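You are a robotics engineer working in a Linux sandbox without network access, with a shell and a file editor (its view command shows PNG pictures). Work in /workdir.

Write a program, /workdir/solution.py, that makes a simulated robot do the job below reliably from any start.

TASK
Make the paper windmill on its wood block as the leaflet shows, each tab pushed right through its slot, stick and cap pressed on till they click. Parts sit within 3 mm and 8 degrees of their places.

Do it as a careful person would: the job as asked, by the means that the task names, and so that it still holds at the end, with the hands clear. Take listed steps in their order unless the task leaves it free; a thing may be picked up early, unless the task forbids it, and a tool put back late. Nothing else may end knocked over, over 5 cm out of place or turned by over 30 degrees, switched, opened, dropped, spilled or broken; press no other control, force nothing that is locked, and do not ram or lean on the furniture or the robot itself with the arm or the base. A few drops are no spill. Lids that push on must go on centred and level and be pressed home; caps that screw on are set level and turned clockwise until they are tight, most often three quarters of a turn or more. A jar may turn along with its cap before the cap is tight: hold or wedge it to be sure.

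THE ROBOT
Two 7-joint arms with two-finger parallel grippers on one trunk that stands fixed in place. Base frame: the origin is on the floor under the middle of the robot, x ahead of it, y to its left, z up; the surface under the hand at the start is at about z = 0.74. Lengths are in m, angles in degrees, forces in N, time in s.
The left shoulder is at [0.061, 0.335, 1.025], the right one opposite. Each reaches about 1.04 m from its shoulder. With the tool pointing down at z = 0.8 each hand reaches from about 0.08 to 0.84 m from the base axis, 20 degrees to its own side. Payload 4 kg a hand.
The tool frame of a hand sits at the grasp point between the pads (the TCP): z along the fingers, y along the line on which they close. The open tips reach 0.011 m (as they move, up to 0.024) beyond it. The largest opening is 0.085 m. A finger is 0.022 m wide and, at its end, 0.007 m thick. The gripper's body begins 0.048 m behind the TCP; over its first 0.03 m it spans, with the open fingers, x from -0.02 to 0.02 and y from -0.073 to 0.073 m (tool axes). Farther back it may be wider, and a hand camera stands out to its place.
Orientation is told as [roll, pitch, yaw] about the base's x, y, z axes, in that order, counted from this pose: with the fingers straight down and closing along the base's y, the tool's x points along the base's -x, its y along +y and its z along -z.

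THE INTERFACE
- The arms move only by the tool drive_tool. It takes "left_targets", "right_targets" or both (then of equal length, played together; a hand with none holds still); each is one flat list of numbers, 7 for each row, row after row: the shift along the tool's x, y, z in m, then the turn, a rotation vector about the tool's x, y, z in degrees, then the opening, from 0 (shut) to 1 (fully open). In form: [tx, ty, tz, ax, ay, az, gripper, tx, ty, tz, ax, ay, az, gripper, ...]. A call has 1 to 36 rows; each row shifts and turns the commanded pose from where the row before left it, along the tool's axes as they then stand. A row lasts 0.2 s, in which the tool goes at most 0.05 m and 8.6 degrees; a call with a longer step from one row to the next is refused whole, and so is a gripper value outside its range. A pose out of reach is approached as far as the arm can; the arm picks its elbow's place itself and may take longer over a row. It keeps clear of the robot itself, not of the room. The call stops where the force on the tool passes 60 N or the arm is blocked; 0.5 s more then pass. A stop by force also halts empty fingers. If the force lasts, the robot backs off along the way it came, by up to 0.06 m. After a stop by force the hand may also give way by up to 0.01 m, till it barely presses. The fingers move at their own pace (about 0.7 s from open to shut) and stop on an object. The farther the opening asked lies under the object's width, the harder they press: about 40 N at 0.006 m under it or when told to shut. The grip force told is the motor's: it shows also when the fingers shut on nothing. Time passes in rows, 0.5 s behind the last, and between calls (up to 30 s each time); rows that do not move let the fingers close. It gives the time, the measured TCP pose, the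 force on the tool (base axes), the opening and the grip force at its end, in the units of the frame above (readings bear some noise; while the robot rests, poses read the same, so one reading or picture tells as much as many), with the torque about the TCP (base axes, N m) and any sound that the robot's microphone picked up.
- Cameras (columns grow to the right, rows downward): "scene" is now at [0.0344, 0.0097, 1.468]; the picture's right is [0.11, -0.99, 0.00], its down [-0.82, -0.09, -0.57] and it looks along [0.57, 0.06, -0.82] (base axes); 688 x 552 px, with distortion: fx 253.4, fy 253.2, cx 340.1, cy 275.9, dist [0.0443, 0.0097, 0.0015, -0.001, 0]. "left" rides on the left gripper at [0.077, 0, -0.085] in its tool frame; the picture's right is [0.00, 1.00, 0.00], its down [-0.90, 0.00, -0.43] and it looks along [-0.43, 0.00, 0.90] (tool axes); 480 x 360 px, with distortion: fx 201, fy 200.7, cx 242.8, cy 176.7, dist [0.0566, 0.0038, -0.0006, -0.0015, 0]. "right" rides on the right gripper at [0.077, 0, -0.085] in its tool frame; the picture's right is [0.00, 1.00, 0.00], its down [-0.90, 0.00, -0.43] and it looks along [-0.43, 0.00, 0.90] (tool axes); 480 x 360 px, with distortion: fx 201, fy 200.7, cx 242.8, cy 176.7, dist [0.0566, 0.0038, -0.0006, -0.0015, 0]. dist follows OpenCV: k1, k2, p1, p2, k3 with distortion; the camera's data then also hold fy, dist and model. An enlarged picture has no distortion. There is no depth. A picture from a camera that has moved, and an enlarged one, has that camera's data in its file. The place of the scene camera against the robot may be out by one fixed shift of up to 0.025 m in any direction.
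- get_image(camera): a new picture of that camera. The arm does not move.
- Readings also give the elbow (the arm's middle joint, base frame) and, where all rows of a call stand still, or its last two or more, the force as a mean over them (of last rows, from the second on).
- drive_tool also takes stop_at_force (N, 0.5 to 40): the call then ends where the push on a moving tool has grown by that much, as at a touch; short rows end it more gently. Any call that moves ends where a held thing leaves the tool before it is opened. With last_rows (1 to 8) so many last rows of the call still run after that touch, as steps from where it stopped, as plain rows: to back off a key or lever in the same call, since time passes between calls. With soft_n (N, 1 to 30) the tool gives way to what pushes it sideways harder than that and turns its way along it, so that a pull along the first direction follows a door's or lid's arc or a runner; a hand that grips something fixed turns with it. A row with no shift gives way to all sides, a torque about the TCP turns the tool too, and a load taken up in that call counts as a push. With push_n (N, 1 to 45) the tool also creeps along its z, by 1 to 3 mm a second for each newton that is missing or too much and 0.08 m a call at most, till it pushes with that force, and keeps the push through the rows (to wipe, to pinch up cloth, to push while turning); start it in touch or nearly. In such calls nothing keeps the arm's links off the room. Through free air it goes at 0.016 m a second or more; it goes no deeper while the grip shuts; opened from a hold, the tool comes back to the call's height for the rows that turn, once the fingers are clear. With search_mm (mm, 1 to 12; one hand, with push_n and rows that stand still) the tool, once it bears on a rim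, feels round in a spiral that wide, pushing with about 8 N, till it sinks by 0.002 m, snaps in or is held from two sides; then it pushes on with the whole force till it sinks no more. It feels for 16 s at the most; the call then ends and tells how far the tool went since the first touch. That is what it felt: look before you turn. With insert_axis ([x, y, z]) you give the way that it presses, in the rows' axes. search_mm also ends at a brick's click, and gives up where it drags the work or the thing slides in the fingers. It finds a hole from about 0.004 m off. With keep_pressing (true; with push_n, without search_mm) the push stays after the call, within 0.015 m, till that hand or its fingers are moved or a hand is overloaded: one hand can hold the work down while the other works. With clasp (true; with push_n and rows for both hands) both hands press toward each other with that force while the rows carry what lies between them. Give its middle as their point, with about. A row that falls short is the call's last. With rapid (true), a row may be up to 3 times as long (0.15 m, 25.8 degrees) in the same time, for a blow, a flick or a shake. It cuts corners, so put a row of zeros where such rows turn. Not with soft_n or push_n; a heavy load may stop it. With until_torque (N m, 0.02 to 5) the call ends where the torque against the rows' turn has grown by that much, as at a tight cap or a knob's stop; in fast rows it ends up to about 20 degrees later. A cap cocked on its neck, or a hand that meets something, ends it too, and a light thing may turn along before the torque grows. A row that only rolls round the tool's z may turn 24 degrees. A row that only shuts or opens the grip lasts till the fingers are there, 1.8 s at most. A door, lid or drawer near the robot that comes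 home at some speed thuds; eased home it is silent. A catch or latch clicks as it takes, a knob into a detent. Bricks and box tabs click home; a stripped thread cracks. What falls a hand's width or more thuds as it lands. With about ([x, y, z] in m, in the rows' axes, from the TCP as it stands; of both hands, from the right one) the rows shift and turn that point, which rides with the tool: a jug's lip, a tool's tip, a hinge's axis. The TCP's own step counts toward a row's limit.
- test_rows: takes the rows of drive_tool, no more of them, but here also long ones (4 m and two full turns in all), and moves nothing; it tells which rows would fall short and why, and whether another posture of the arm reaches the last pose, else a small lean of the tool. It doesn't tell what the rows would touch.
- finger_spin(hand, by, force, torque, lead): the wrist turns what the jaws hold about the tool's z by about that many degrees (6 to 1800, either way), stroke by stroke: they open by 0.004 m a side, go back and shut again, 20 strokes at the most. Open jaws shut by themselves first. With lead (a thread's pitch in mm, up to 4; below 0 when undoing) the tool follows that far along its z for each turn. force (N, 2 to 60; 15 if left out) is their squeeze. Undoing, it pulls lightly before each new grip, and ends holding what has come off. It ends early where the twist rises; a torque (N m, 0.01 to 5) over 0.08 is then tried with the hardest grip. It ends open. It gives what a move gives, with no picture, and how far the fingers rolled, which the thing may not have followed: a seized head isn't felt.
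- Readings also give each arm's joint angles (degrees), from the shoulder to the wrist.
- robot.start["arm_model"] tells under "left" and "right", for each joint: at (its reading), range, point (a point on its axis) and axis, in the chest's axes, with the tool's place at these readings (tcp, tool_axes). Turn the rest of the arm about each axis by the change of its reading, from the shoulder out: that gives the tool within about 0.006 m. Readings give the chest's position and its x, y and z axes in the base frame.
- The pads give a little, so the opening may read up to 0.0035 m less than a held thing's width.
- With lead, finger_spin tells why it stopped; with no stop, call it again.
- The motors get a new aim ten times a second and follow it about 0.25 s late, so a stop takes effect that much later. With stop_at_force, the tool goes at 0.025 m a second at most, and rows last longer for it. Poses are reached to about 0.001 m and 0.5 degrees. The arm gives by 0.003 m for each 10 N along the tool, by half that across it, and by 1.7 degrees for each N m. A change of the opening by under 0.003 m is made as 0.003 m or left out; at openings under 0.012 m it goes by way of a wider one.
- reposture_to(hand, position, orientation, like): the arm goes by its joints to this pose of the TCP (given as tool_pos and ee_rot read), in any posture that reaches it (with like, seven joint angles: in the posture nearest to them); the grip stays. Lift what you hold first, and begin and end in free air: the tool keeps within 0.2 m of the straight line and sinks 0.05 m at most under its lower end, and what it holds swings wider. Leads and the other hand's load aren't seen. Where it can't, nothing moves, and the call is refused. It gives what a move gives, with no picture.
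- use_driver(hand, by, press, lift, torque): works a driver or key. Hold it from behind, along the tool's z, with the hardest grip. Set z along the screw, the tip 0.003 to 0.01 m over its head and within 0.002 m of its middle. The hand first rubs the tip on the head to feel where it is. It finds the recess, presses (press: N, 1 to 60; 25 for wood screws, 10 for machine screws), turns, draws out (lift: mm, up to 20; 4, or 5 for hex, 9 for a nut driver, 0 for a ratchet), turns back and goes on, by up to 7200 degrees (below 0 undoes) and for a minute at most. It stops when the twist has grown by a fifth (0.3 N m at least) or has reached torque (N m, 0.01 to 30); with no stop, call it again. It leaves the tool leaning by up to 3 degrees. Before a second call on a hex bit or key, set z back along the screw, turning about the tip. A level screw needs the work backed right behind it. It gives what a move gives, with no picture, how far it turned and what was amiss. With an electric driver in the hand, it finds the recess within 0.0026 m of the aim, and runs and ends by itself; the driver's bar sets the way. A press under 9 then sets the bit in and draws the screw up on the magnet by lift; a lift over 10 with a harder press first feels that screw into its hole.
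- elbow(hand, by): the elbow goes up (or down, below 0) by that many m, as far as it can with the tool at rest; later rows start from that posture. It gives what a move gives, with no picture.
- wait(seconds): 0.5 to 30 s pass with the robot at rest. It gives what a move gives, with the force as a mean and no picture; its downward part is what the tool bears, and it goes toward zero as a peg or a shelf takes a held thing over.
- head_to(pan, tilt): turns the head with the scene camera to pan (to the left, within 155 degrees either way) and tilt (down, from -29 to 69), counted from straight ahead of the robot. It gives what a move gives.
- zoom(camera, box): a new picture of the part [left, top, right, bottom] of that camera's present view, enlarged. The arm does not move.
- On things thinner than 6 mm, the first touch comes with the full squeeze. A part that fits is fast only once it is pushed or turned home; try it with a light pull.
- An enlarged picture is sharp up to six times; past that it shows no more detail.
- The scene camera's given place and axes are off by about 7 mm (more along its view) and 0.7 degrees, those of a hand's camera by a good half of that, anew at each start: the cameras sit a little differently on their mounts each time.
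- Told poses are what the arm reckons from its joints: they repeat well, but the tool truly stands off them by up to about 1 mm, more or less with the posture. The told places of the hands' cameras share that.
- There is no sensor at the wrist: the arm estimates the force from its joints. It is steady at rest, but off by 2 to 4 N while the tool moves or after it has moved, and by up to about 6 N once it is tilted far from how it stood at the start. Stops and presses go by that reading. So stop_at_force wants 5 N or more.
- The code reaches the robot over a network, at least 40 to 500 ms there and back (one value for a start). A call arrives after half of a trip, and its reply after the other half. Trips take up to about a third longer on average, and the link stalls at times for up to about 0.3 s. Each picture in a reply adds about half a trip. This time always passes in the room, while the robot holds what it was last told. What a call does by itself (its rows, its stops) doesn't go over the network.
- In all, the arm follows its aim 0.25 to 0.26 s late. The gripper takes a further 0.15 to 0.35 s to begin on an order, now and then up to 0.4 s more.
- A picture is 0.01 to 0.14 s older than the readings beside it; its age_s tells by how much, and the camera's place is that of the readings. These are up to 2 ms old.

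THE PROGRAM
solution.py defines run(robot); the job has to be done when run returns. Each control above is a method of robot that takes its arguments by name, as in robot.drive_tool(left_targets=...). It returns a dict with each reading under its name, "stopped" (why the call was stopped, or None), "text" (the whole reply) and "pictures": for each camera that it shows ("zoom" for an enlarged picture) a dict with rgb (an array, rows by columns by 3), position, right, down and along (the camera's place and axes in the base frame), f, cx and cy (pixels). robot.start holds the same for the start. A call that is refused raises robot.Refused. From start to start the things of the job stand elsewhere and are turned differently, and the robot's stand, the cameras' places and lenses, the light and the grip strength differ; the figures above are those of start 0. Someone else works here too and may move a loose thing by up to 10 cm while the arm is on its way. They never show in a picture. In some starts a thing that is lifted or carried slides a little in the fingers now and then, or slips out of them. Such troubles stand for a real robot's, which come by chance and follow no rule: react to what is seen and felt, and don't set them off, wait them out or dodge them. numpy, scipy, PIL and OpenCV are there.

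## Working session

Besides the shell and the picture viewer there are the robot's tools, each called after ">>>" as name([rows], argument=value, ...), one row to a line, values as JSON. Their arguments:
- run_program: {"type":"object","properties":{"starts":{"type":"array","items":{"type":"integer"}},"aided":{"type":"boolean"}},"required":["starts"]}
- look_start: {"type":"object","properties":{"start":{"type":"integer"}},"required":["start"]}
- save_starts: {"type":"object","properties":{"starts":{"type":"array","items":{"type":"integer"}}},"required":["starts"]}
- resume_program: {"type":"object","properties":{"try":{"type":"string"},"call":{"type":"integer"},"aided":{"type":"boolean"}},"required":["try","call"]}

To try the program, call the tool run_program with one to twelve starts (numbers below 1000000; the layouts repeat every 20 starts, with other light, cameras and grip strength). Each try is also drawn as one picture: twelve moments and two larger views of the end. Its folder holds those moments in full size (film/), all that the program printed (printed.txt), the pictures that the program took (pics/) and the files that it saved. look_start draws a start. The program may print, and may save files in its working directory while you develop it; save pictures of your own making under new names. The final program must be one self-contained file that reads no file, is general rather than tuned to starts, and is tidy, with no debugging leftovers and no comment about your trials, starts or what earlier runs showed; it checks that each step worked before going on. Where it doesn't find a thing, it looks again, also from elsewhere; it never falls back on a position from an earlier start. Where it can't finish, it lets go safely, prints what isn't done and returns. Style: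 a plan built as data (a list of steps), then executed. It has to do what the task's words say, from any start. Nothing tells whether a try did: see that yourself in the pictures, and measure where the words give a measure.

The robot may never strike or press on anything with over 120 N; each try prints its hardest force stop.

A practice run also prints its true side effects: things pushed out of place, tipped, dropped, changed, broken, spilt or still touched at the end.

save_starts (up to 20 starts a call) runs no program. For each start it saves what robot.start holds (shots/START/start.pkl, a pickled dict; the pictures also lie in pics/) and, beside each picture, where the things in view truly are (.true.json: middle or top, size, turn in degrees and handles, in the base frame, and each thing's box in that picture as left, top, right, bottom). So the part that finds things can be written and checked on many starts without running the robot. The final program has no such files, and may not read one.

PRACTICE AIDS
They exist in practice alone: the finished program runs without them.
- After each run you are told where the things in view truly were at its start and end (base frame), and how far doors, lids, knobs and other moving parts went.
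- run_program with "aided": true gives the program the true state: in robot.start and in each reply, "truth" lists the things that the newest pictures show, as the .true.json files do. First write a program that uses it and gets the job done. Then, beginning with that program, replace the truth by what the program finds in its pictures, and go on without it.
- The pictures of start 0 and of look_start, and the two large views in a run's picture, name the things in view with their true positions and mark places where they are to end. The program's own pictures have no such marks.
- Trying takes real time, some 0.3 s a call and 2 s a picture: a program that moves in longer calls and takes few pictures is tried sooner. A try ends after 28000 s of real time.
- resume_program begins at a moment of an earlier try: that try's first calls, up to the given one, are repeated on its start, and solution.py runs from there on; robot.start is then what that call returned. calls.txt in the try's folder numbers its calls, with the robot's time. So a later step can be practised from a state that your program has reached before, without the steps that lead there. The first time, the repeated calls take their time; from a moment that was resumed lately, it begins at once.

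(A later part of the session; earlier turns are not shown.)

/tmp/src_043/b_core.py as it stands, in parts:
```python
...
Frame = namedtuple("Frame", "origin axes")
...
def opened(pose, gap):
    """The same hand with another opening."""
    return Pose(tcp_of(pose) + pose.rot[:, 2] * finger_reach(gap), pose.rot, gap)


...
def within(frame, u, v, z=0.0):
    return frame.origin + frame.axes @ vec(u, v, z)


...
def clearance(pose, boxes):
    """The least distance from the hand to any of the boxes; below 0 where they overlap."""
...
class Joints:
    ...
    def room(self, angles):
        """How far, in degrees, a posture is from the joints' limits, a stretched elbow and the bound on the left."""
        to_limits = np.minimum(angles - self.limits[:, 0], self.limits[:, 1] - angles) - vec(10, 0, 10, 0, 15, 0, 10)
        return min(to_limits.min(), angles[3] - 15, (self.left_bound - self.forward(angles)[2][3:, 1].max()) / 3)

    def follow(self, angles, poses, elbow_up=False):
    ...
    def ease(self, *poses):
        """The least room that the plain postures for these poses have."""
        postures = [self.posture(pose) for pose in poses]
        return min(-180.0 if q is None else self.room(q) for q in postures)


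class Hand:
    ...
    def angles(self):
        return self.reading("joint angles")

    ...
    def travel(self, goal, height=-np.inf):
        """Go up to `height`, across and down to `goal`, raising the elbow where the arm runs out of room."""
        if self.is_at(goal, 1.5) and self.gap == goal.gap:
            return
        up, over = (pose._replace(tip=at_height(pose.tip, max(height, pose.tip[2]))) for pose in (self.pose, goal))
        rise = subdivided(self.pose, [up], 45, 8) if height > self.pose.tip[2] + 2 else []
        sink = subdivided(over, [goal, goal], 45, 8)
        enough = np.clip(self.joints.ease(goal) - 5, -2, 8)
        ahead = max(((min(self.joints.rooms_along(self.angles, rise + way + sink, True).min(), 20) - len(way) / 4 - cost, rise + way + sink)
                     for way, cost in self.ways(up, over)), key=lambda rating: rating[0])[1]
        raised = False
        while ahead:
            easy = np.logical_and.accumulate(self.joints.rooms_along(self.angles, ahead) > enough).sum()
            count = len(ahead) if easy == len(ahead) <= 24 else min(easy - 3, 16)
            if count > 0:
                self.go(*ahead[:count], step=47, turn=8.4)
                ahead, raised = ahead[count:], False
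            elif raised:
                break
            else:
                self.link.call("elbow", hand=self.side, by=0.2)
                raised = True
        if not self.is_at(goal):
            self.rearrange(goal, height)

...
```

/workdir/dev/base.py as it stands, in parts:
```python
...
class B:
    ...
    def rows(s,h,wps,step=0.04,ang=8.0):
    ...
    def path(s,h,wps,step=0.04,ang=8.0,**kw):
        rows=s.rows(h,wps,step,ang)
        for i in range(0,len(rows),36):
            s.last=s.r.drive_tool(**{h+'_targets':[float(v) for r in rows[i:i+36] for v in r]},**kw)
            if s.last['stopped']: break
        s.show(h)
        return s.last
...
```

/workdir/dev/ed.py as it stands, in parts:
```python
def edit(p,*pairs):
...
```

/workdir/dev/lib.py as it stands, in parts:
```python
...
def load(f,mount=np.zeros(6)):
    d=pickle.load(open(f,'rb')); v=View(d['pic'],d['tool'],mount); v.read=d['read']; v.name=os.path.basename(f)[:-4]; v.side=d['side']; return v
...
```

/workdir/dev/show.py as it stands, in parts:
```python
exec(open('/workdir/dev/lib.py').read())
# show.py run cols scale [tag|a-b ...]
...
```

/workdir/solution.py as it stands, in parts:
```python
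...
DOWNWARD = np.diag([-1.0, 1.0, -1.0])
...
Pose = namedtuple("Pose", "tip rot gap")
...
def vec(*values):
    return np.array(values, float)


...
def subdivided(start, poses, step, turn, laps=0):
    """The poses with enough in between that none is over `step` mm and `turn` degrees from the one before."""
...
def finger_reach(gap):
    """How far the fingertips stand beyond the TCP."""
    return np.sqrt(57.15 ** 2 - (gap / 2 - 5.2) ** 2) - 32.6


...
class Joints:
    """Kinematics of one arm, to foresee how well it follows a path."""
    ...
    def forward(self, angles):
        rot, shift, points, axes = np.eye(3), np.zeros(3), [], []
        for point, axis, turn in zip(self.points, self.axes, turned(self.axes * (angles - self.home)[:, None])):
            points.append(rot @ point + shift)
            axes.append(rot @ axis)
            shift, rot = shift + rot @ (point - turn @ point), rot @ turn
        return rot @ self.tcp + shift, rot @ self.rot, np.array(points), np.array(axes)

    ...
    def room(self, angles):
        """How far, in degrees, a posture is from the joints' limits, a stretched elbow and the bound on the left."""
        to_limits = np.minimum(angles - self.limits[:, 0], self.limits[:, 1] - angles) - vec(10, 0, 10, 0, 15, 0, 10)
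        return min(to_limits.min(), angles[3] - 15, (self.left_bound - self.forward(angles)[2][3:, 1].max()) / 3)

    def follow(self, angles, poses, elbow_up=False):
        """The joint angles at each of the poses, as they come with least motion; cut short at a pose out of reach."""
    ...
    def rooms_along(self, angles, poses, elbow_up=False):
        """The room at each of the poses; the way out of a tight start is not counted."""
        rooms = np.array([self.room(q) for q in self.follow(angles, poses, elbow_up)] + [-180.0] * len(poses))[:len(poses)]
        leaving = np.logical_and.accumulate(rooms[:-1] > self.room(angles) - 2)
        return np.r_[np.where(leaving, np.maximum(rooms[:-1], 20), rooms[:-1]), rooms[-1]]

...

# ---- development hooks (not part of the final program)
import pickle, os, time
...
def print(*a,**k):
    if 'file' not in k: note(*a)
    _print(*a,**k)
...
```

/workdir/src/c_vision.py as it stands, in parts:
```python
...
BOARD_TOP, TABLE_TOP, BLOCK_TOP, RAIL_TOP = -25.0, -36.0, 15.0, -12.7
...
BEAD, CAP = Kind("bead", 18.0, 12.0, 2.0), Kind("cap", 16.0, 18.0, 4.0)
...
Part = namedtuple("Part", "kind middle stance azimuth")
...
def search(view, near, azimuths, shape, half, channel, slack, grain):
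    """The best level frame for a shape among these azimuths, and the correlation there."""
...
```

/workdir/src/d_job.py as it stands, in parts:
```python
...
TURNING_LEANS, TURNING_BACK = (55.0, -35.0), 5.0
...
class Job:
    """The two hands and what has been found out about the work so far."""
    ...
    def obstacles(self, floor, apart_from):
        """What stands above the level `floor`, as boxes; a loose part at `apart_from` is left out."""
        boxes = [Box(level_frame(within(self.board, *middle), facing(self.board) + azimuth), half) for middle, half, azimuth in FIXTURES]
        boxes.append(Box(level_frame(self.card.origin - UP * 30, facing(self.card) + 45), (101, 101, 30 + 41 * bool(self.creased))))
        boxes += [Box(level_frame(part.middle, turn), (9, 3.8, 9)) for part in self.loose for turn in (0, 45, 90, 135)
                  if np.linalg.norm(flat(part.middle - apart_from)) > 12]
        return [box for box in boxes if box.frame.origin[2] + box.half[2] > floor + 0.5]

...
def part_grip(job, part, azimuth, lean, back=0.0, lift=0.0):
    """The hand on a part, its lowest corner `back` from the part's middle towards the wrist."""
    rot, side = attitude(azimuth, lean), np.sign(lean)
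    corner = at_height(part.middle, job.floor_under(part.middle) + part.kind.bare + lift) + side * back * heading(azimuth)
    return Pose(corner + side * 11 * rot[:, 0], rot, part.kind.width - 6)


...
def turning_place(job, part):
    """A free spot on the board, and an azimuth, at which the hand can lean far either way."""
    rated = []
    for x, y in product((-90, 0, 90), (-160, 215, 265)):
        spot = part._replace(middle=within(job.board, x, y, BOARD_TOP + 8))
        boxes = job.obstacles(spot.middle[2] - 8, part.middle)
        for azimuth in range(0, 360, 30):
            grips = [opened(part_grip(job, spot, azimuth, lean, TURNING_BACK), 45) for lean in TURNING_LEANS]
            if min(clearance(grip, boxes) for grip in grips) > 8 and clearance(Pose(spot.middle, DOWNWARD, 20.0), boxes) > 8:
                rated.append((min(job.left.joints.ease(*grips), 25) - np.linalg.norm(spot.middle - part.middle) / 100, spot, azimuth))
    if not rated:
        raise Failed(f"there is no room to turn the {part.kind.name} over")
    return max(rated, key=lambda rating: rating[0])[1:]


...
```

```bash
cd /workdir; cat dev/lib.py | head -40; cat > /tmp/a1.py <<'E'
import sys,pickle,numpy as np
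sys.path.insert(0,'/workdir/dev')
src=open('/workdir/runs/045_start75/solution.py').read()
src=src[:src.index('# ---- development hooks')]
def note(*a): pass
exec(src)
d=pickle.load(open('/workdir/runs/045_start75/job_s4.pkl','rb'))
J=Joints.__new__(Joints); J.__dict__.update(d['_h']['left'][2])
print(J.left_bound, d['board'][1][0])
q=vec(32,27,-16,95,18,49,-42)
def P(p,e,gap):
    rot=Rotation.from_euler("xyz", e, degrees=True).as_matrix() @ DOWNWARD
    return Pose(vec(*p)+rot[:,2]*finger_reach(gap),rot,gap)
a=P((453.9,1.6,940.3),(1.1,12.9,166.4),28); b=P((424.8,265.1,1024.9),(0,14.3,90.2),85)
way=subdivided(a,[b,b],45,8)
for qq in J.follow(q,way): print(qq.round(), J.forward(qq)[2][3].round(), round(J.room(qq),1))
print(J.rooms_along(q,way).round(1))
E
python3 /tmp/a1.py; sed -n 88p runs/045_start75/calls.txt | cut -c1-400; grep -n '^88 ' runs/045_start75/log.txt
```

```text
import glob,pickle,sys,os
from PIL import Image, ImageDraw
for _f in sorted(glob.glob('/workdir/src/*.py')): exec(compile(open(_f).read(),_f,'exec'))
np.set_printoptions(linewidth=200,suppress=True,precision=2)
def files(run,tag=''): return sorted(glob.glob(f'/workdir/runs/{run}*/v/*{tag}.pkl'))
def load(f,mount=np.zeros(6)):
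    d=pickle.load(open(f,'rb')); v=View(d['pic'],d['tool'],mount); v.read=d['read']; v.name=os.path.basename(f)[:-4]; v.side=d['side']; return v
def sheet(ims,cols,scale=1,names=None,out='/tmp/m.png'):
    ims=[Image.fromarray(np.clip(i,0,255).astype(np.uint8)).convert('RGB') for i in ims]
    ims=[i.resize((int(i.width*scale),int(i.height*scale)),Image.LANCZOS) for i in ims]
    w=max(i.width for i in ims); h=max(i.height for i in ims); M=Image.new('RGB',(w*cols,h*((len(ims)+cols-1)//cols)))
    for k,i in enumerate(ims):
        if names: ImageDraw.Draw(i).text((3,3),names[k],fill=(0,255,0))
        M.paste(i,((k%cols)*w,(k//cols)*h))
    M.save(out)
def calib(run,tag='cal',z=776):
    vs=[load(f) for f in files(run,tag)]
    gs=[turned_nearest(find_hub(v,v.towards(v.origin+v.ray((240,180)),z),40),-45) for v in vs]
    return fit_card(vs,gs,True)
def gridded(P,step=10):
    im=np.clip(P.rgb,0,255).astype(np.uint8).copy(); n=P.middle
    for k in range(-40,41):
        x=int(round(n[0]+k*step/P.grain)); y=int(round(n[1]+k*step/P.grain))
        if 0<=x<im.shape[1]: im[::3,x]=(0,255,0); cv2.putText(im,str(k*step),(x+2,22),0,0.35,(0,255,255))
        if 0<=y<im.shape[0]: im[y,::3]=(0,255,0); cv2.putText(im,str(k*step),(2,y-2),0,0.35,(0,255,255))
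    return im
449.3864690655098 [426.38123036  14.59756809 776.17907697]
[ 25.  24. -20.  98.  16.  49. -31.] [ 216.  263. 1410.] 47.1
[ 19.  22. -23. 100.  13.  49. -18.] [ 207.  287. 1417.] 45.1
[ 12.  20. -27. 101.  10.  50.  -5.] [ 197.  308. 1422.] 43.5
[  4.  18. -30. 103.   7.  51.   8.] [ 186.  327. 1426.] 40.9
[ -3.  16. -32. 103.   4.  53.  22.] [ 174.  342. 1430.] 35.8
[-10.  15. -34. 104.   1.  55.  36.] [ 163.  354. 1432.] 31.7
[-16.  14. -36. 103.  -2.  58.  49.] [ 152.  364. 1434.] 28.5
[-23.  13. -37. 103.  -4.  61.  63.] [ 144.  372. 1435.] 25.8
[-28.  13. -38. 102.  -5.  64.  76.] [ 138.  379. 1436.] 23.3
[-33.  13. -39. 101.  -6.  68.  88.] [ 134.  387. 1435.] 20.8
[-33.  13. -39. 101.  -6.  68.  88.] [ 134.  387. 1435.] 20.8
[47.1 45.1 43.5 40.9 35.8 31.7 28.5 25.8 23.3 20.8 20.8]
88 164.0 s drive_tool
70:88 s5 164.0 l 12 [ 429.5  213.9 1012.1] [0.0, 12.1, 103.6] w 0.0851 F [-0.6, -0.6, -2.1] J [-47  30 -82 102  24  65  36] E [ 193  487 1392] stopped in row 10 (left hand): the arm was blocked (upper arm on something outside); the commanded pose is now the measured one
```

```bash
cd /workdir; cat > /tmp/a2.py <<'E'
import glob,re,pickle,numpy as np
for run in ('036','040','043','045'):
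  for d in sorted(glob.glob(f'/workdir/runs/{run}_start*')):
    try: j=pickle.load(open(d+'/job_s1.pkl','rb'))
    except Exception: continue
    cy=j['board'][1][0][1]; rows=[]
    for l in open(d+'/log.txt'):
        w=l.split()
        if w[3]!='l': continue
        E=np.array(re.search(r'E \[([^\]]*)\]',l)[1].split(),float)
        rows.append((E[1]-cy,w[0],w[1],w[4]))
    rows.sort(reverse=True)
    print(d[-11:],round(cy),[(round(a),b,c,n) for a,b,c,n in rows[:3]], 'blocked' if 'upper arm' in open(d+'/log.txt').read() else '')
E
python3 /tmp/a2.py
```

```text
036_start32 13 [(420, '362', 's23', '15'), (417, '68', 's7', '6'), (401, '41', 's5', '1')] 
036_start33 115 [(394, '339', 's23', '15'), (351, '319', 's22', '14'), (346, '63', 's7', '6')] 
036_start34 65 [(378, '65', 's7', '9'), (369, '40', 's5', '8'), (355, '11', 's0', '7')] 
036_start35 14 [(426, '14', 's0', '6'), (374, '16', 's1', '8'), (368, '47', 's5', '13')] 
036_start36 -33 [(418, '324', 's22', '14'), (410, '44', 's5', '15'), (399, '67', 's7', '6')] 
036_start37 115 [(422, '351', 's23', '6'), (418, '353', 's23', '1'), (418, '352', 's23', '2')] 
036_start38 16 [(416, '334', 's22', '6'), (408, '12', 's0', '7'), (403, '42', 's5', '16')] 
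036_start39 65 [(404, '41', 's5', '15'), (403, '64', 's7', '6'), (379, '11', 's0', '7')] 
036_start40 163 [(375, '64', 's7', '9'), (373, '41', 's5', '16'), (358, '11', 's0', '7')] 
036_start41 65 [(384, '329', 's22', '14'), (381, '78', 's7', '10'), (377, '11', 's0', '7')] 
036_start42 115 [(429, '48', 's5', '5'), (427, '50', 's5', '1'), (427, '47', 's5', '3')] 
036_start43 116 [(385, '326', 's22', '6'), (383, '71', 's7', '6'), (383, '328', 's22', '1')] 
040_start44 114 [(388, '11', 's0', '7'), (380, '68', 's7', '6'), (346, '260', 's18', '2')] 
040_start45 66 [(382, '44', 's5', '15'), (377, '14', 's0', '6'), (361, '16', 's1', '8')] 
040_start46 16 [(412, '14', 's0', '6'), (402, '253', 's18', '14'), (392, '16', 's1', '8')] 
040_start47 116 [(398, '255', 's18', '14'), (389, '65', 's7', '6'), (365, '11', 's0', '7')] 
040_start48 115 [(395, '46', 's5', '16'), (392, '69', 's7', '9'), (384, '11', 's0', '7')] 
040_start49 16 [(397, '62', 's7', '9'), (378, '41', 's5', '15'), (372, '294', 's19', '7')] 
040_start50 13 [(410, '65', 's7', '10'), (408, '11', 's0', '7'), (376, '274', 's19', '8')] 
040_start51 165 [(407, '278', 's19', '15'), (372, '65', 's7', '6'), (371, '258', 's18', '14')] 
040_start52 16 [(423, '11', 's0', '7'), (405, '66', 's7', '9'), (376, '13', 's1', '8')] 
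040_start53 115 [(420, '288', 's19', '15'), (374, '254', 's18', '14'), (371, '268', 's18', '10')] 
040_start60 164 [(355, '294', 's19', '7'), (339, '274', 's18', '14'), (333, '66', 's7', '6')] 
040_start61 66 [(401, '40', 's5', '15'), (375, '11', 's0', '7'), (373, '282', 's19', '8')] 
043_start54 67 [(415, '11', 's0', '7'), (387, '65', 's7', '9'), (344, '13', 's1', '8')] 
043_start55 14 [(408, '63', 's7', '9'), (403, '11', 's0', '7'), (378, '65', 's7', '2')] 
043_start56 -35 [(412, '12', 's0', '7'), (410, '14', 's1', '8'), (403, '67', 's7', '6')] 
043_start57 115 [(404, '43', 's5', '1'), (397, '42', 's5', '5'), (371, '40', 's5', '15')] 
043_start58 15 [(398, '74', 's7', '6'), (393, '11', 's0', '7'), (391, '47', 's5', '9')] 
043_start59 64 [(391, '50', 's5', '1'), (390, '51', 's5', '3'), (390, '49', 's5', '2')] 
043_start76 -36 [(417, '12', 's0', '7'), (412, '14', 's1', '8'), (411, '274', 's18', '14')] 
043_start77 114 [(406, '42', 's5', '12'), (363, '449', 's19', '2'), (363, '448', 's19', '5')] 
043_start82 116 [(410, '41', 's5', '15'), (388, '11', 's0', '7'), (380, '62', 's7', '9')] 
043_start83 114 [(348, '47', 's5', '1'), (347, '63', 's7', '6'), (347, '46', 's5', '2')] 
043_start89 14 [(402, '14', 's0', '6'), (393, '56', 's5', '16'), (392, '81', 's7', '9')] 
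043_start90 16 [(421, '13', 's0', '7'), (399, '69', 's7', '9'), (368, '3', 's0', '16')] 
045_start62 114 [(411, '83', 's5', '10'), (393, '81', 's5', '11'), (365, '11', 's0', '7')] 
045_start63 114 [(408, '84', 's5', '2'), (407, '83', 's5', '6'), (405, '85', 's5', '1')] 
045_start64 116 [(409, '122', 's8', '10'), (375, '11', 's0', '7'), (373, '116', 's7', '10')] 
045_start65 65 [(385, '119', 's7', '5'), (384, '121', 's7', '3'), (382, '137', 's8', '6')] 
045_start66 15 [(449, '30', 's1', '10'), (422, '32', 's1', '4'), (407, '90', 's5', '11')] 
045_start67 116 [(381, '11', 's0', '7'), (336, '39', 's1', '3'), (332, '28', 's1', '12')] 
045_start73 116 [(353, '88', 's5', '1'), (353, '86', 's5', '5'), (352, '87', 's5', '2')] 
045_start75 15 [(472, '88', 's5', '12'), (413, '14', 's0', '6'), (412, '48', 's1', '6')] blocked
```

```bash
cd /workdir; cat dev/fake.py | head -30; python3 - <<'E'
import json,glob
for s in (0,4,5,15):
    f=glob.glob(f'/workdir/shots/{s}/pics/*scene*.true.json')[0]
    T=json.load(open(f)); T=T if isinstance(T,list) else T.get('things',T)
    c=[t for t in T if t['name']=='windmill card'][0]
    key='middle' if 'middle' in c else 'top'
    for t in T:
        if 'bead' in t['name'] or 'cap' in t['name']:
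            k='middle' if 'middle' in t else 'top'
            print(s,t['name'],[round(1000*(a-b)) for a,b in zip(t[k],c[key])], c[key])
E
grep -n 'turn \|take' runs/040_start44/notes.txt | grep -v 'to turn' | head -20
```

```text
"""kinematic stand-in for the robot: checks rows and joint room offline"""
import pickle, numpy as np
class Fake:
    class Refused(Exception): pass
    def __init__(s,n,G):
        s.G=G; s.start=pickle.load(open(f'/workdir/shots/{n}/start.pkl','rb')); s.r={k:v for k,v in s.start.items() if k!='pictures'}; s.r['stopped']=None; s.r['text']=''
        import json,glob
        T={}
        for f in glob.glob(f'/workdir/shots/{n}/pics/*.true.json'):
            d=json.load(open(f)); d=d if isinstance(d,list) else d.get('things',d)
            for t in d: T[(t['name'],tuple(t.get('centre',[])))]=t
        s.start['truth']=list(T.values())
        s.J={h:G['Joints'](s.start,h) for h in('left','right')}; s.room={'left':99,'right':99}; s.maxy=0; s.log=[]
    def drive_tool(s,left_targets=None,right_targets=None,**k):
        G=s.G
        for h,t in (('left',left_targets),('right',right_targets)):
            if t is None: continue
            t=np.array(t).reshape(-1,7); assert len(t)<=36
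            p=1000*np.array(s.r[h+'_tool_pos']); R=G['Rotation'].from_euler('xyz',s.r[h+'_ee_rot'],degrees=True).as_matrix()@G['DOWNWARD']; q=np.array(s.r[h+'_joint angles'])
            m=99
            for r in t:
                assert np.linalg.norm(r[:3])<=0.05 and np.linalg.norm(r[3:6])<=8.6 and 0<=r[6]<=1,r
                p=p+R@r[:3]*1000; R=R@G['turned'](r[3:6])
                tr=s.J[h].follow(q,[G['Pose'](p+R[:,2]*G['finger_reach'](85*r[6]),R,85*r[6])]); q=tr[0] if tr else q; m=min(m,s.J[h].room(q) if tr else -180)
                if h=='left': s.maxy=max(s.maxy,s.J[h].forward(q)[2][3:,1].max())
            s.room[h]=min(s.room[h],m); s.log.append((h,round(m),q.round().astype(int).tolist()))
            s.r[h+'_tool_pos']=p/1000; s.r[h+'_ee_rot']=G['Rotation'].from_matrix(R@G['DOWNWARD']).as_euler('xyz',degrees=True); s.r[h+'_joint angles']=q; s.r[h+'_grip_width']=t[-1,6]*.085
            s.r['t']+=0.2*len(t)+0.7
        return dict(s.r)
    def zoom(s,camera,box): return dict(text='',pictures={'zoom':s.start['pictures'][camera]})
15:#51 take [ 1.06 -0.45  0.66] 17.6
140:#261 take [0.11 0.51 0.01] 16.7
146:#276 turn 4.99 -35.0 55.0 [514.69 329.7  759.72] 240
147:#281 take [-0.12  0.2   0.14] 14.8
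148:#290 turn 4.27 -35.0 55.0 [514.69 329.7  759.72] 240
149:#294 take [ 0.27 -0.35 -0.14] 15.1
150:#306 take [ 0.04  0.16 -0.52] 15.7Traceback (most recent call last):
  File "<stdin>", line 10, in <module>
KeyError: 'top'
```

```bash
cd /workdir; cat > /tmp/a3.py <<'E'
import sys; sys.path.insert(0,'/workdir/dev')
from lib import *
import lib
def note(*a): pass
lib.note=note
class H: pass
for run in ('045_start65','045_start66','045_start75','045_start62','043_start56','040_start60'):
    d=pickle.load(open(f'/workdir/runs/{run}/job_s4.pkl','rb'))
    job=Job.__new__(Job); job.left=H(); J=job.left.joints=Joints.__new__(Joints); J.__dict__.update(d['_h']['left'][2])
    job.board=Frame(*d['board'][1]); job.card=Frame(*d['card'][1]); job.hub=None; job.creased=set()
    for name,loose in (('cap+bead',[(0,240),(70,240)]),('cap',[(70,240)])):
        job.loose=[Part(BEAD,within(job.board,x,y,-18),None,0) for x,y in loose]
        part=Part(BEAD,within(job.board,30,-20,6),'upright',0)
        out=[]
        for x,y in product((-120,-90,0,90,120),(-160,140,215,265,285)):
            spot = part._replace(middle=within(job.board, x, y, BOARD_TOP + 8))
            boxes = job.obstacles(spot.middle[2] - 8, part.middle); best=None
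            for azimuth in range(0, 360, 30):
                grips = [opened(part_grip(job, spot, azimuth, lean, TURNING_BACK), 45) for lean in TURNING_LEANS]
                if min(clearance(grip, boxes) for grip in grips) > 8 and clearance(Pose(spot.middle, DOWNWARD, 20.0), boxes) > 8:
                    e=J.ease(*grips); best=e if best is None else max(best,e)
            out.append(((x,y),None if best is None else round(best)))
        print(run,job.board.origin.round(),name,[o for o in out if o[1] is not None])
E
python3 /tmp/a3.py
```

```text
045_start65 [577.  65. 776.] cap+bead [((-120, -160), 38), ((-120, 140), -23), ((-120, 215), 16), ((-120, 265), 2), ((-120, 285), 2), ((-90, -160), 32), ((-90, 265), 7), ((-90, 285), 2), ((0, 140), -29), ((0, 285), -16), ((90, -160), -180), ((90, 285), -7), ((120, -160), -180), ((120, 140), -9), ((120, 215), -180), ((120, 265), -37), ((120, 285), -16)]
045_start65 [577.  65. 776.] cap [((-120, -160), 38), ((-120, 140), -23), ((-120, 215), 16), ((-120, 265), 2), ((-120, 285), 2), ((-90, -160), 32), ((-90, 265), 7), ((-90, 285), 2), ((0, 140), -29), ((0, 285), 2), ((90, -160), -180), ((90, 285), -7), ((120, -160), -180), ((120, 140), -9), ((120, 215), -180), ((120, 265), -37), ((120, 285), -16)]
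045_start66 [526.  15. 777.] cap+bead [((-120, -160), 42), ((-120, 140), -21), ((-120, 215), 12), ((-120, 265), -4), ((-120, 285), -7), ((-90, -160), 37), ((-90, 265), -25), ((-90, 285), -4), ((0, 140), -50), ((0, 285), -20), ((90, -160), -180), ((90, 285), -12), ((120, -160), -180), ((120, 140), 3), ((120, 215), -13), ((120, 265), -6), ((120, 285), -12)]
045_start66 [526.  15. 777.] cap [((-120, -160), 42), ((-120, 140), -21), ((-120, 215), 12), ((-120, 265), -4), ((-120, 285), -7), ((-90, -160), 37), ((-90, 265), -25), ((-90, 285), -4), ((0, 140), -50), ((0, 285), -7), ((90, -160), -180), ((90, 285), -12), ((120, -160), -180), ((120, 140), 3), ((120, 215), -13), ((120, 265), -6), ((120, 285), -12)]
045_start75 [426.  15. 776.] cap+bead [((-120, -160), 44), ((-120, 140), -72), ((-120, 215), 17), ((-120, 265), 2), ((-120, 285), -4), ((-90, -160), 45), ((-90, 265), -25), ((-90, 285), -12), ((0, 140), -55), ((0, 285), -13), ((90, -160), -180), ((90, 285), -1), ((120, -160), -180), ((120, 140), -1), ((120, 215), 4), ((120, 265), 13), ((120, 285), 11)]
045_start75 [426.  15. 776.] cap [((-120, -160), 44), ((-120, 140), -72), ((-120, 215), 17), ((-120, 265), 2), ((-120, 285), -4), ((-90, -160), 45), ((-90, 265), -25), ((-90, 285), -12), ((0, 140), -55), ((0, 285), -4), ((90, -160), -180), ((90, 285), -1), ((120, -160), -180), ((120, 140), -1), ((120, 215), 4), ((120, 265), 13), ((120, 285), 11)]
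045_start62 [475. 114. 776.] cap+bead [((-120, -160), 41), ((-120, 140), -29), ((-120, 215), 8), ((-120, 265), 1), ((-120, 285), -2), ((-90, -160), 43), ((-90, 265), 2), ((-90, 285), -2), ((0, 140), -26), ((0, 285), -11), ((90, -160), -180), ((90, 285), -2), ((120, -160), -6), ((120, 140), 19), ((120, 215), 8), ((120, 265), 9), ((120, 285), 7)]
045_start62 [475. 114. 776.] cap [((-120, -160), 41), ((-120, 140), -29), ((-120, 215), 8), ((-120, 265), 1), ((-120, 285), -2), ((-90, -160), 43), ((-90, 265), 2), ((-90, 285), -2), ((0, 140), -26), ((0, 285), 1), ((90, -160), -180), ((90, 285), -2), ((120, -160), -6), ((120, 140), 19), ((120, 215), 8), ((120, 265), 9), ((120, 285), 7)]
043_start56 [525. -35. 776.] cap+bead [((-120, -160), 34), ((-120, 140), -17), ((-120, 215), 17), ((-120, 265), 4), ((-120, 285), 0), ((-90, -160), 27), ((-90, 265), -23), ((-90, 285), 3), ((0, 140), -51), ((0, 285), -12), ((90, -160), -180), ((90, 285), -4), ((120, -160), -180), ((120, 140), 3), ((120, 215), -5), ((120, 265), 3), ((120, 285), -4)]
043_start56 [525. -35. 776.] cap [((-120, -160), 34), ((-120, 140), -17), ((-120, 215), 17), ((-120, 265), 4), ((-120, 285), 0), ((-90, -160), 27), ((-90, 265), -23), ((-90, 285), 3), ((0, 140), -51), ((0, 285), -4), ((90, -160), -180), ((90, 285), -4), ((120, -160), -180), ((120, 140), 3), ((120, 215), -5), ((120, 265), 3), ((120, 285), -4)]
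040_start60 [526. 164. 776.] cap+bead [((-120, -160), 41), ((-120, 140), -26), ((-120, 215), 7), ((-120, 265), 3), ((-120, 285), 1), ((-90, -160), 43), ((-90, 265), 5), ((-90, 285), 3), ((0, 140), -14), ((0, 285), -16), ((90, -160), -180), ((90, 285), -7), ((120, -160), 8), ((120, 140), 3), ((120, 215), -24), ((120, 265), -2), ((120, 285), -15)]
040_start60 [526. 164. 776.] cap [((-120, -160), 41), ((-120, 140), -26), ((-120, 215), 7), ((-120, 265), 3), ((-120, 285), 1), ((-90, -160), 43), ((-90, 265), 5), ((-90, 285), 3), ((0, 140), -14), ((0, 285), -7), ((90, -160), -180), ((90, 285), -7), ((120, -160), 8), ((120, 140), 3), ((120, 215), -24), ((120, 265), -2), ((120, 285), -15)]
```

```bash
cd /workdir; cat dev/ed.py; python3 - <<'E'
import sys; sys.path.insert(0,'dev')
from ed import edit
edit('src/d_job.py',("product((-90, 0, 90), (-160, 215, 265))","product((-120, 0, 90), (-160, 215, 265))"))
edit('src/b_core.py',
("""        return min(to_limits.min(), angles[3] - 15, (self.left_bound - self.forward(angles)[2][3:, 1].max()) / 3)
""","""        return min(to_limits.min(), angles[3] - 15, self.room_on_left(angles) / 3)

    def room_on_left(self, angles):
        return self.left_bound - self.forward(angles)[2][3:, 1].max()
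"""),
("""            count = len(ahead) if easy == len(ahead) <= 24 else min(easy - 3, 16)
""","""            # The elbow may stray from its foreseen way, so near the bound the arm goes in short stretches.
            stretch = 6 if any(self.joints.room_on_left(q) < 80 for q in self.joints.follow(self.angles, ahead[:24])) else 20
            count = len(ahead) if easy == len(ahead) <= stretch + 4 else min(easy - 3, stretch)
"""))
E
dev/mk.sh dev/t1.py - 0 99; rm -rf /tmp/src_046; cp -r src /tmp/src_046
```

```text
def edit(p,*pairs):
    s=open(p).read()
    for a,b in pairs:
        if isinstance(a,tuple):
            i=s.index(a[0]); j=s.index(a[1],i) if a[1] else len(s); s=s[:i]+b+s[j:]
        else:
            assert s.count(a)==1,(p,a,s.count(a)); s=s.replace(a,b)
    open(p,'w').write(s)
```

>>> run_program(starts=[84,85,86,87,88,91,92,93,94,95,96,97], aided=true)

```text
start 84: the program ran to its end; ended at 747 s after 350 calls; force stops 0; side effects: none; picture: runs/046_start84/film.png
truly, at the start (base frame, m): hub bead middle [0.46, 0.38, 0.757], turned -51.0 degrees; hub bead middle [0.402, 0.241, 0.757], turned 129.0 degrees; windmill card middle [0.425, 0.115, 0.776], turned -45.0 degrees; pinned stick middle [0.427, 0.28, 0.781], turned 0.0 degrees; pin cap middle [0.491, 0.447, 0.749], turned -54.0 degrees; windmill card fourth tip middle [0.371, 0.029, 0.776], turned to -0.0 degrees (shut 149.0, open 0.0); windmill card fourth vane middle [0.411, 0.043, 0.776], turned to -0.0 degrees (shut 80.0, open 0.0); paper windmill board middle [0.425, -0.005, 0.765], turned -90.0 degrees; windmill card third vane middle [0.353, 0.129, 0.776], turned to -0.0 degrees (shut 80.0, open 0.0); windmill card first tip middle [0.511, 0.061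, 0.776], turned to -0.0 degrees (shut 149.0, open 0.0); windmill card first vane middle [0.497, 0.101, 0.776], turned to -0.0 degrees (shut 80.0, open 0.0); windmill card third tip middle [0.339, 0.169, 0.776], turned to -0.0 degrees (shut 149.0, open 0.0); windmill card second vane middle [0.439, 0.187, 0.776], turned to -0.0 degrees (shut 80.0, open 0.0); windmill card second tip middle [0.479, 0.201, 0.776], turned to -0.0 degrees (shut 149.0, open 0.0); bamboo handle middle [0.425, -0.298, 0.791], turned -90.0 degrees; paper windmill leaflet middle [0.748, -0.047, 0.873], turned -88.0 degrees
truly, at the end (base frame, m): hub bead middle [0.425, -0.125, 0.813], turned -149.0 degrees; windmill card middle [0.425, -0.125, 0.806], turned -45.0 degrees; pinned stick middle [0.425, -0.187, 0.809], turned -90.0 degrees; pin cap middle [0.425, -0.125, 0.83], turned -1.0 degrees; windmill card second vane middle [0.429, -0.063, 0.822], turned to 82.1 degrees (shut 80.0, open 0.0); windmill card second tip middle [0.435, -0.083, 0.826], turned to 147.1 degrees (shut 149.0, open 0.0); windmill card third tip middle [0.384, -0.115, 0.827], turned to 146.7 degrees (shut 149.0, open 0.0); windmill card third vane middle [0.363, -0.12, 0.823], turned to 83.2 degrees (shut 80.0, open 0.0); paper windmill board middle [0.425, -0.005, 0.765], turned -90.0 degrees; windmill card first tip middle [0.466, -0.134, 0.827], turned to 147.0 degrees (shut 149.0, open 0.0); windmill card fourth tip middle [0.416, -0.166, 0.827], turned to 146.6 degrees (shut 149.0, open 0.0); windmill card first vane middle [0.486, -0.129, 0.822], turned to 82.3 degrees (shut 80.0, open 0.0); windmill card fourth vane middle [0.421, -0.186, 0.823], turned to 83.5 degrees (shut 80.0, open 0.0); bamboo handle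 middle [0.425, -0.298, 0.791], turned -90.0 degrees; paper windmill leaflet middle [0.748, -0.047, 0.873], turned -88.0 degrees
truly, parts that move: windmill card fourth tip turns from 149 (shut) to 0 (open) degrees: -0 at the start, -1.2 to 154.9 on the way, 146.6 at the end; windmill card fourth vane turns from 80 (shut) to 0 (open) degrees: -0 at the start, -0 to 90 on the way, 83.5 at the end; windmill card third vane turns from 80 (shut) to 0 (open) degrees: -0 at the start, -0.1 to 93.8 on the way, 83.2 at the end; windmill card first tip turns from 149 (shut) to 0 (open) degrees: -0 at the start, -0 to 155.2 on the way, 147 at the end; windmill card first vane turns from 80 (shut) to 0 (open) degrees: -0 at the start, -0 to 90.9 on the way, 82.3 at the end; windmill card third tip turns from 149 (shut) to 0 (open) degrees: -0 at the start, -0 to 155 on the way, 146.7 at the end; windmill card second vane turns from 80 (shut) to 0 (open) degrees: -0 at the start, -0 to 88.3 on the way, 82.1 at the end; windmill card second tip turns from 149 (shut) to 0 (open) degrees: -0 at the start, -0 to 154.7 on the way, 147.1 at the end
Trying to put the cap on the pin: the cap was not found.
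FINISHED

start 85: the program ran to its end; ended at 693 s after 355 calls; force stops 0; side effects: none; picture: runs/046_start85/film.png
truly, at the start (base frame, m): hub bead middle [0.543, 0.384, 0.748], turned -178.0 degrees; hub bead middle [0.64, 0.303, 0.757], turned 37.0 degrees; windmill card middle [0.575, 0.065, 0.776], turned -45.0 degrees; pinned stick middle [0.577, 0.23, 0.781], turned 0.0 degrees; pin cap middle [0.71, 0.324, 0.76], turned 125.0 degrees; windmill card fourth tip middle [0.521, -0.021, 0.776], turned to -0.0 degrees (shut 149.0, open 0.0); windmill card fourth vane middle [0.561, -0.007, 0.776], turned to -0.0 degrees (shut 80.0, open 0.0); paper windmill board middle [0.575, -0.055, 0.765], turned -90.0 degrees; windmill card third vane middle [0.503, 0.079, 0.776], turned to -0.0 degrees (shut 80.0, open 0.0); windmill card second vane middle [0.589, 0.137, 0.776], turned to -0.0 degrees (shut 80.0, open 0.0); windmill card second tip middle [0.629, 0.152, 0.776], turned to -0.0 degrees (shut 149.0, open 0.0); windmill card third tip middle [0.489, 0.119, 0.776], turned to -0.0 degrees (shut 149.0, open 0.0); windmill card first tip middle [0.661, 0.011, 0.776], turned to -0.0 degrees (shut 149.0, open 0.0); windmill card first vane middle [0.647, 0.051, 0.776], turned to -0.0 degrees (shut 80.0, open 0.0); bamboo handle middle [0.575, -0.348, 0.791], turned -90.0 degrees
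truly, at the end (base frame, m): hub bead middle [0.575, -0.175, 0.813], turned -176.0 degrees; windmill card middle [0.576, -0.174, 0.806], turned -47.0 degrees; pinned stick middle [0.576, -0.237, 0.809], turned -90.0 degrees; pin cap middle [0.576, -0.175, 0.829], turned 45.0 degrees; windmill card second vane middle [0.582, -0.113, 0.823], turned to 83.0 degrees (shut 80.0, open 0.0); windmill card second tip middle [0.587, -0.133, 0.827], turned to 146.8 degrees (shut 149.0, open 0.0); windmill card third tip middle [0.535, -0.164, 0.827], turned to 146.6 degrees (shut 149.0, open 0.0); windmill card third vane middle [0.515, -0.168, 0.822], turned to 83.5 degrees (shut 80.0, open 0.0); windmill card first tip middle [0.617, -0.185, 0.827], turned to 146.9 degrees (shut 149.0, open 0.0); paper windmill board middle [0.575, -0.055, 0.765], turned -90.0 degrees; windmill card fourth tip middle [0.566, -0.215, 0.827], turned to 146.5 degrees (shut 149.0, open 0.0); windmill card first vane middle [0.637, -0.18, 0.823], turned to 82.7 degrees (shut 80.0, open 0.0); windmill card fourth vane middle [0.57, -0.235, 0.823], turned to 83.8 degrees (shut 80.0, open 0.0); bamboo handle middle [0.576, -0.348, 0.791], turned -90.0 degrees; paper windmill leaflet middle [0.898, -0.128, 0.873], turned -95.0 degrees
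truly, parts that move: windmill card fourth tip turns from 149 (shut) to 0 (open) degrees: -0 at the start, -0.5 to 154.6 on the way, 146.5 at the end; windmill card fourth vane turns from 80 (shut) to 0 (open) degrees: -0 at the start, -0.3 to 91.3 on the way, 83.8 at the end; windmill card third vane turns from 80 (shut) to 0 (open) degrees: -0 at the start, -0.1 to 91.9 on the way, 83.5 at the end; windmill card second vane turns from 80 (shut) to 0 (open) degrees: -0 at the start, -0 to 92.7 on the way, 83 at the end; windmill card second tip turns from 149 (shut) to 0 (open) degrees: -0 at the start, -0 to 154.5 on the way, 146.8 at the end; windmill card third tip turns from 149 (shut) to 0 (open) degrees: -0 at the start, -0 to 154.6 on the way, 146.6 at the end; windmill card first tip turns from 149 (shut) to 0 (open) degrees: -0 at the start, -0 to 154.6 on the way, 146.9 at the end; windmill card first vane turns from 80 (shut) to 0 (open) degrees: -0 at the start, -0 to 92.7 on the way, 82.7 at the end
FINISHED

start 86: the program ran to its end; ended at 653 s after 309 calls; force stops 0; side effects: none; picture: runs/046_start86/film.png
truly, at the start (base frame, m): hub bead middle [0.5, 0.129, 0.757], turned -145.0 degrees; hub bead middle [0.546, 0.309, 0.757], turned 146.0 degrees; windmill card middle [0.525, 0.015, 0.776], turned -45.0 degrees; pinned stick middle [0.527, 0.18, 0.781], turned 0.0 degrees; pin cap middle [0.624, 0.265, 0.76], turned 149.0 degrees; windmill card fourth tip middle [0.471, -0.071, 0.776], turned to -0.0 degrees (shut 149.0, open 0.0); windmill card fourth vane middle [0.511, -0.057, 0.776], turned to -0.0 degrees (shut 80.0, open 0.0); paper windmill board middle [0.525, -0.105, 0.765], turned -90.0 degrees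; windmill card third vane middle [0.453, 0.029, 0.776], turned to -0.0 degrees (shut 80.0, open 0.0); windmill card third tip middle [0.439, 0.069, 0.776], turned to -0.0 degrees (shut 149.0, open 0.0); windmill card second vane middle [0.539, 0.087, 0.776], turned to -0.0 degrees (shut 80.0, open 0.0); windmill card first tip middle [0.611, -0.039, 0.776], turned to -0.0 degrees (shut 149.0, open 0.0); windmill card second tip middle [0.579, 0.101, 0.776], turned to -0.0 degrees (shut 149.0, open 0.0); windmill card first vane middle [0.597, 0.001, 0.776], turned to -0.0 degrees (shut 80.0, open 0.0); bamboo handle middle [0.525, -0.398, 0.791], turned -90.0 degrees
truly, at the end (base frame, m): hub bead middle [0.525, -0.225, 0.813], turned -72.0 degrees; windmill card middle [0.525, -0.224, 0.806], turned -45.0 degrees; pinned stick middle [0.525, -0.287, 0.809], turned -90.0 degrees; pin cap middle [0.526, -0.225, 0.829], turned 38.0 degrees; windmill card second vane middle [0.53, -0.163, 0.822], turned to 81.9 degrees (shut 80.0, open 0.0); windmill card second tip middle [0.535, -0.183, 0.826], turned to 147.2 degrees (shut 149.0, open 0.0); windmill card third tip middle [0.484, -0.215, 0.827], turned to 146.6 degrees (shut 149.0, open 0.0); windmill card third vane middle [0.464, -0.22, 0.823], turned to 83.4 degrees (shut 80.0, open 0.0); paper windmill board middle [0.525, -0.105, 0.765], turned -90.0 degrees; windmill card first tip middle [0.567, -0.234, 0.827], turned to 147.1 degrees (shut 149.0, open 0.0); windmill card fourth tip middle [0.516, -0.265, 0.827], turned to 146.4 degrees (shut 149.0, open 0.0); windmill card first vane middle [0.587, -0.229, 0.822], turned to 82.2 degrees (shut 80.0, open 0.0); windmill card fourth vane middle [0.521,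 -0.285, 0.823], turned to 84.1 degrees (shut 80.0, open 0.0); bamboo handle middle [0.525, -0.398, 0.791], turned -90.0 degrees; paper windmill leaflet middle [0.885, -0.114, 0.873], turned -82.0 degrees
truly, parts that move: windmill card fourth tip turns from 149 (shut) to 0 (open) degrees: -0 at the start, -1 to 154.8 on the way, 146.4 at the end; windmill card fourth vane turns from 80 (shut) to 0 (open) degrees: -0 at the start, -0 to 94.1 on the way, 84.1 at the end; windmill card third vane turns from 80 (shut) to 0 (open) degrees: -0 at the start, -0.1 to 94.9 on the way, 83.4 at the end; windmill card third tip turns from 149 (shut) to 0 (open) degrees: -0 at the start, -0 to 154.8 on the way, 146.6 at the end; windmill card second vane turns from 80 (shut) to 0 (open) degrees: -0 at the start, -0 to 94 on the way, 81.9 at the end; windmill card first tip turns from 149 (shut) to 0 (open) degrees: -0 at the start, -0 to 155.2 on the way, 147.1 at the end; windmill card second tip turns from 149 (shut) to 0 (open) degrees: -0 at the start, -0 to 155 on the way, 147.2 at the end; windmill card first vane turns from 80 (shut) to 0 (open) degrees: -0 at the start, -0 to 93.9 on the way, 82.2 at the end
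FINISHED

start 87: the program ran to its end; ended at 651 s after 303 calls; force stops 0; side effects: none; picture: runs/046_start87/film.png
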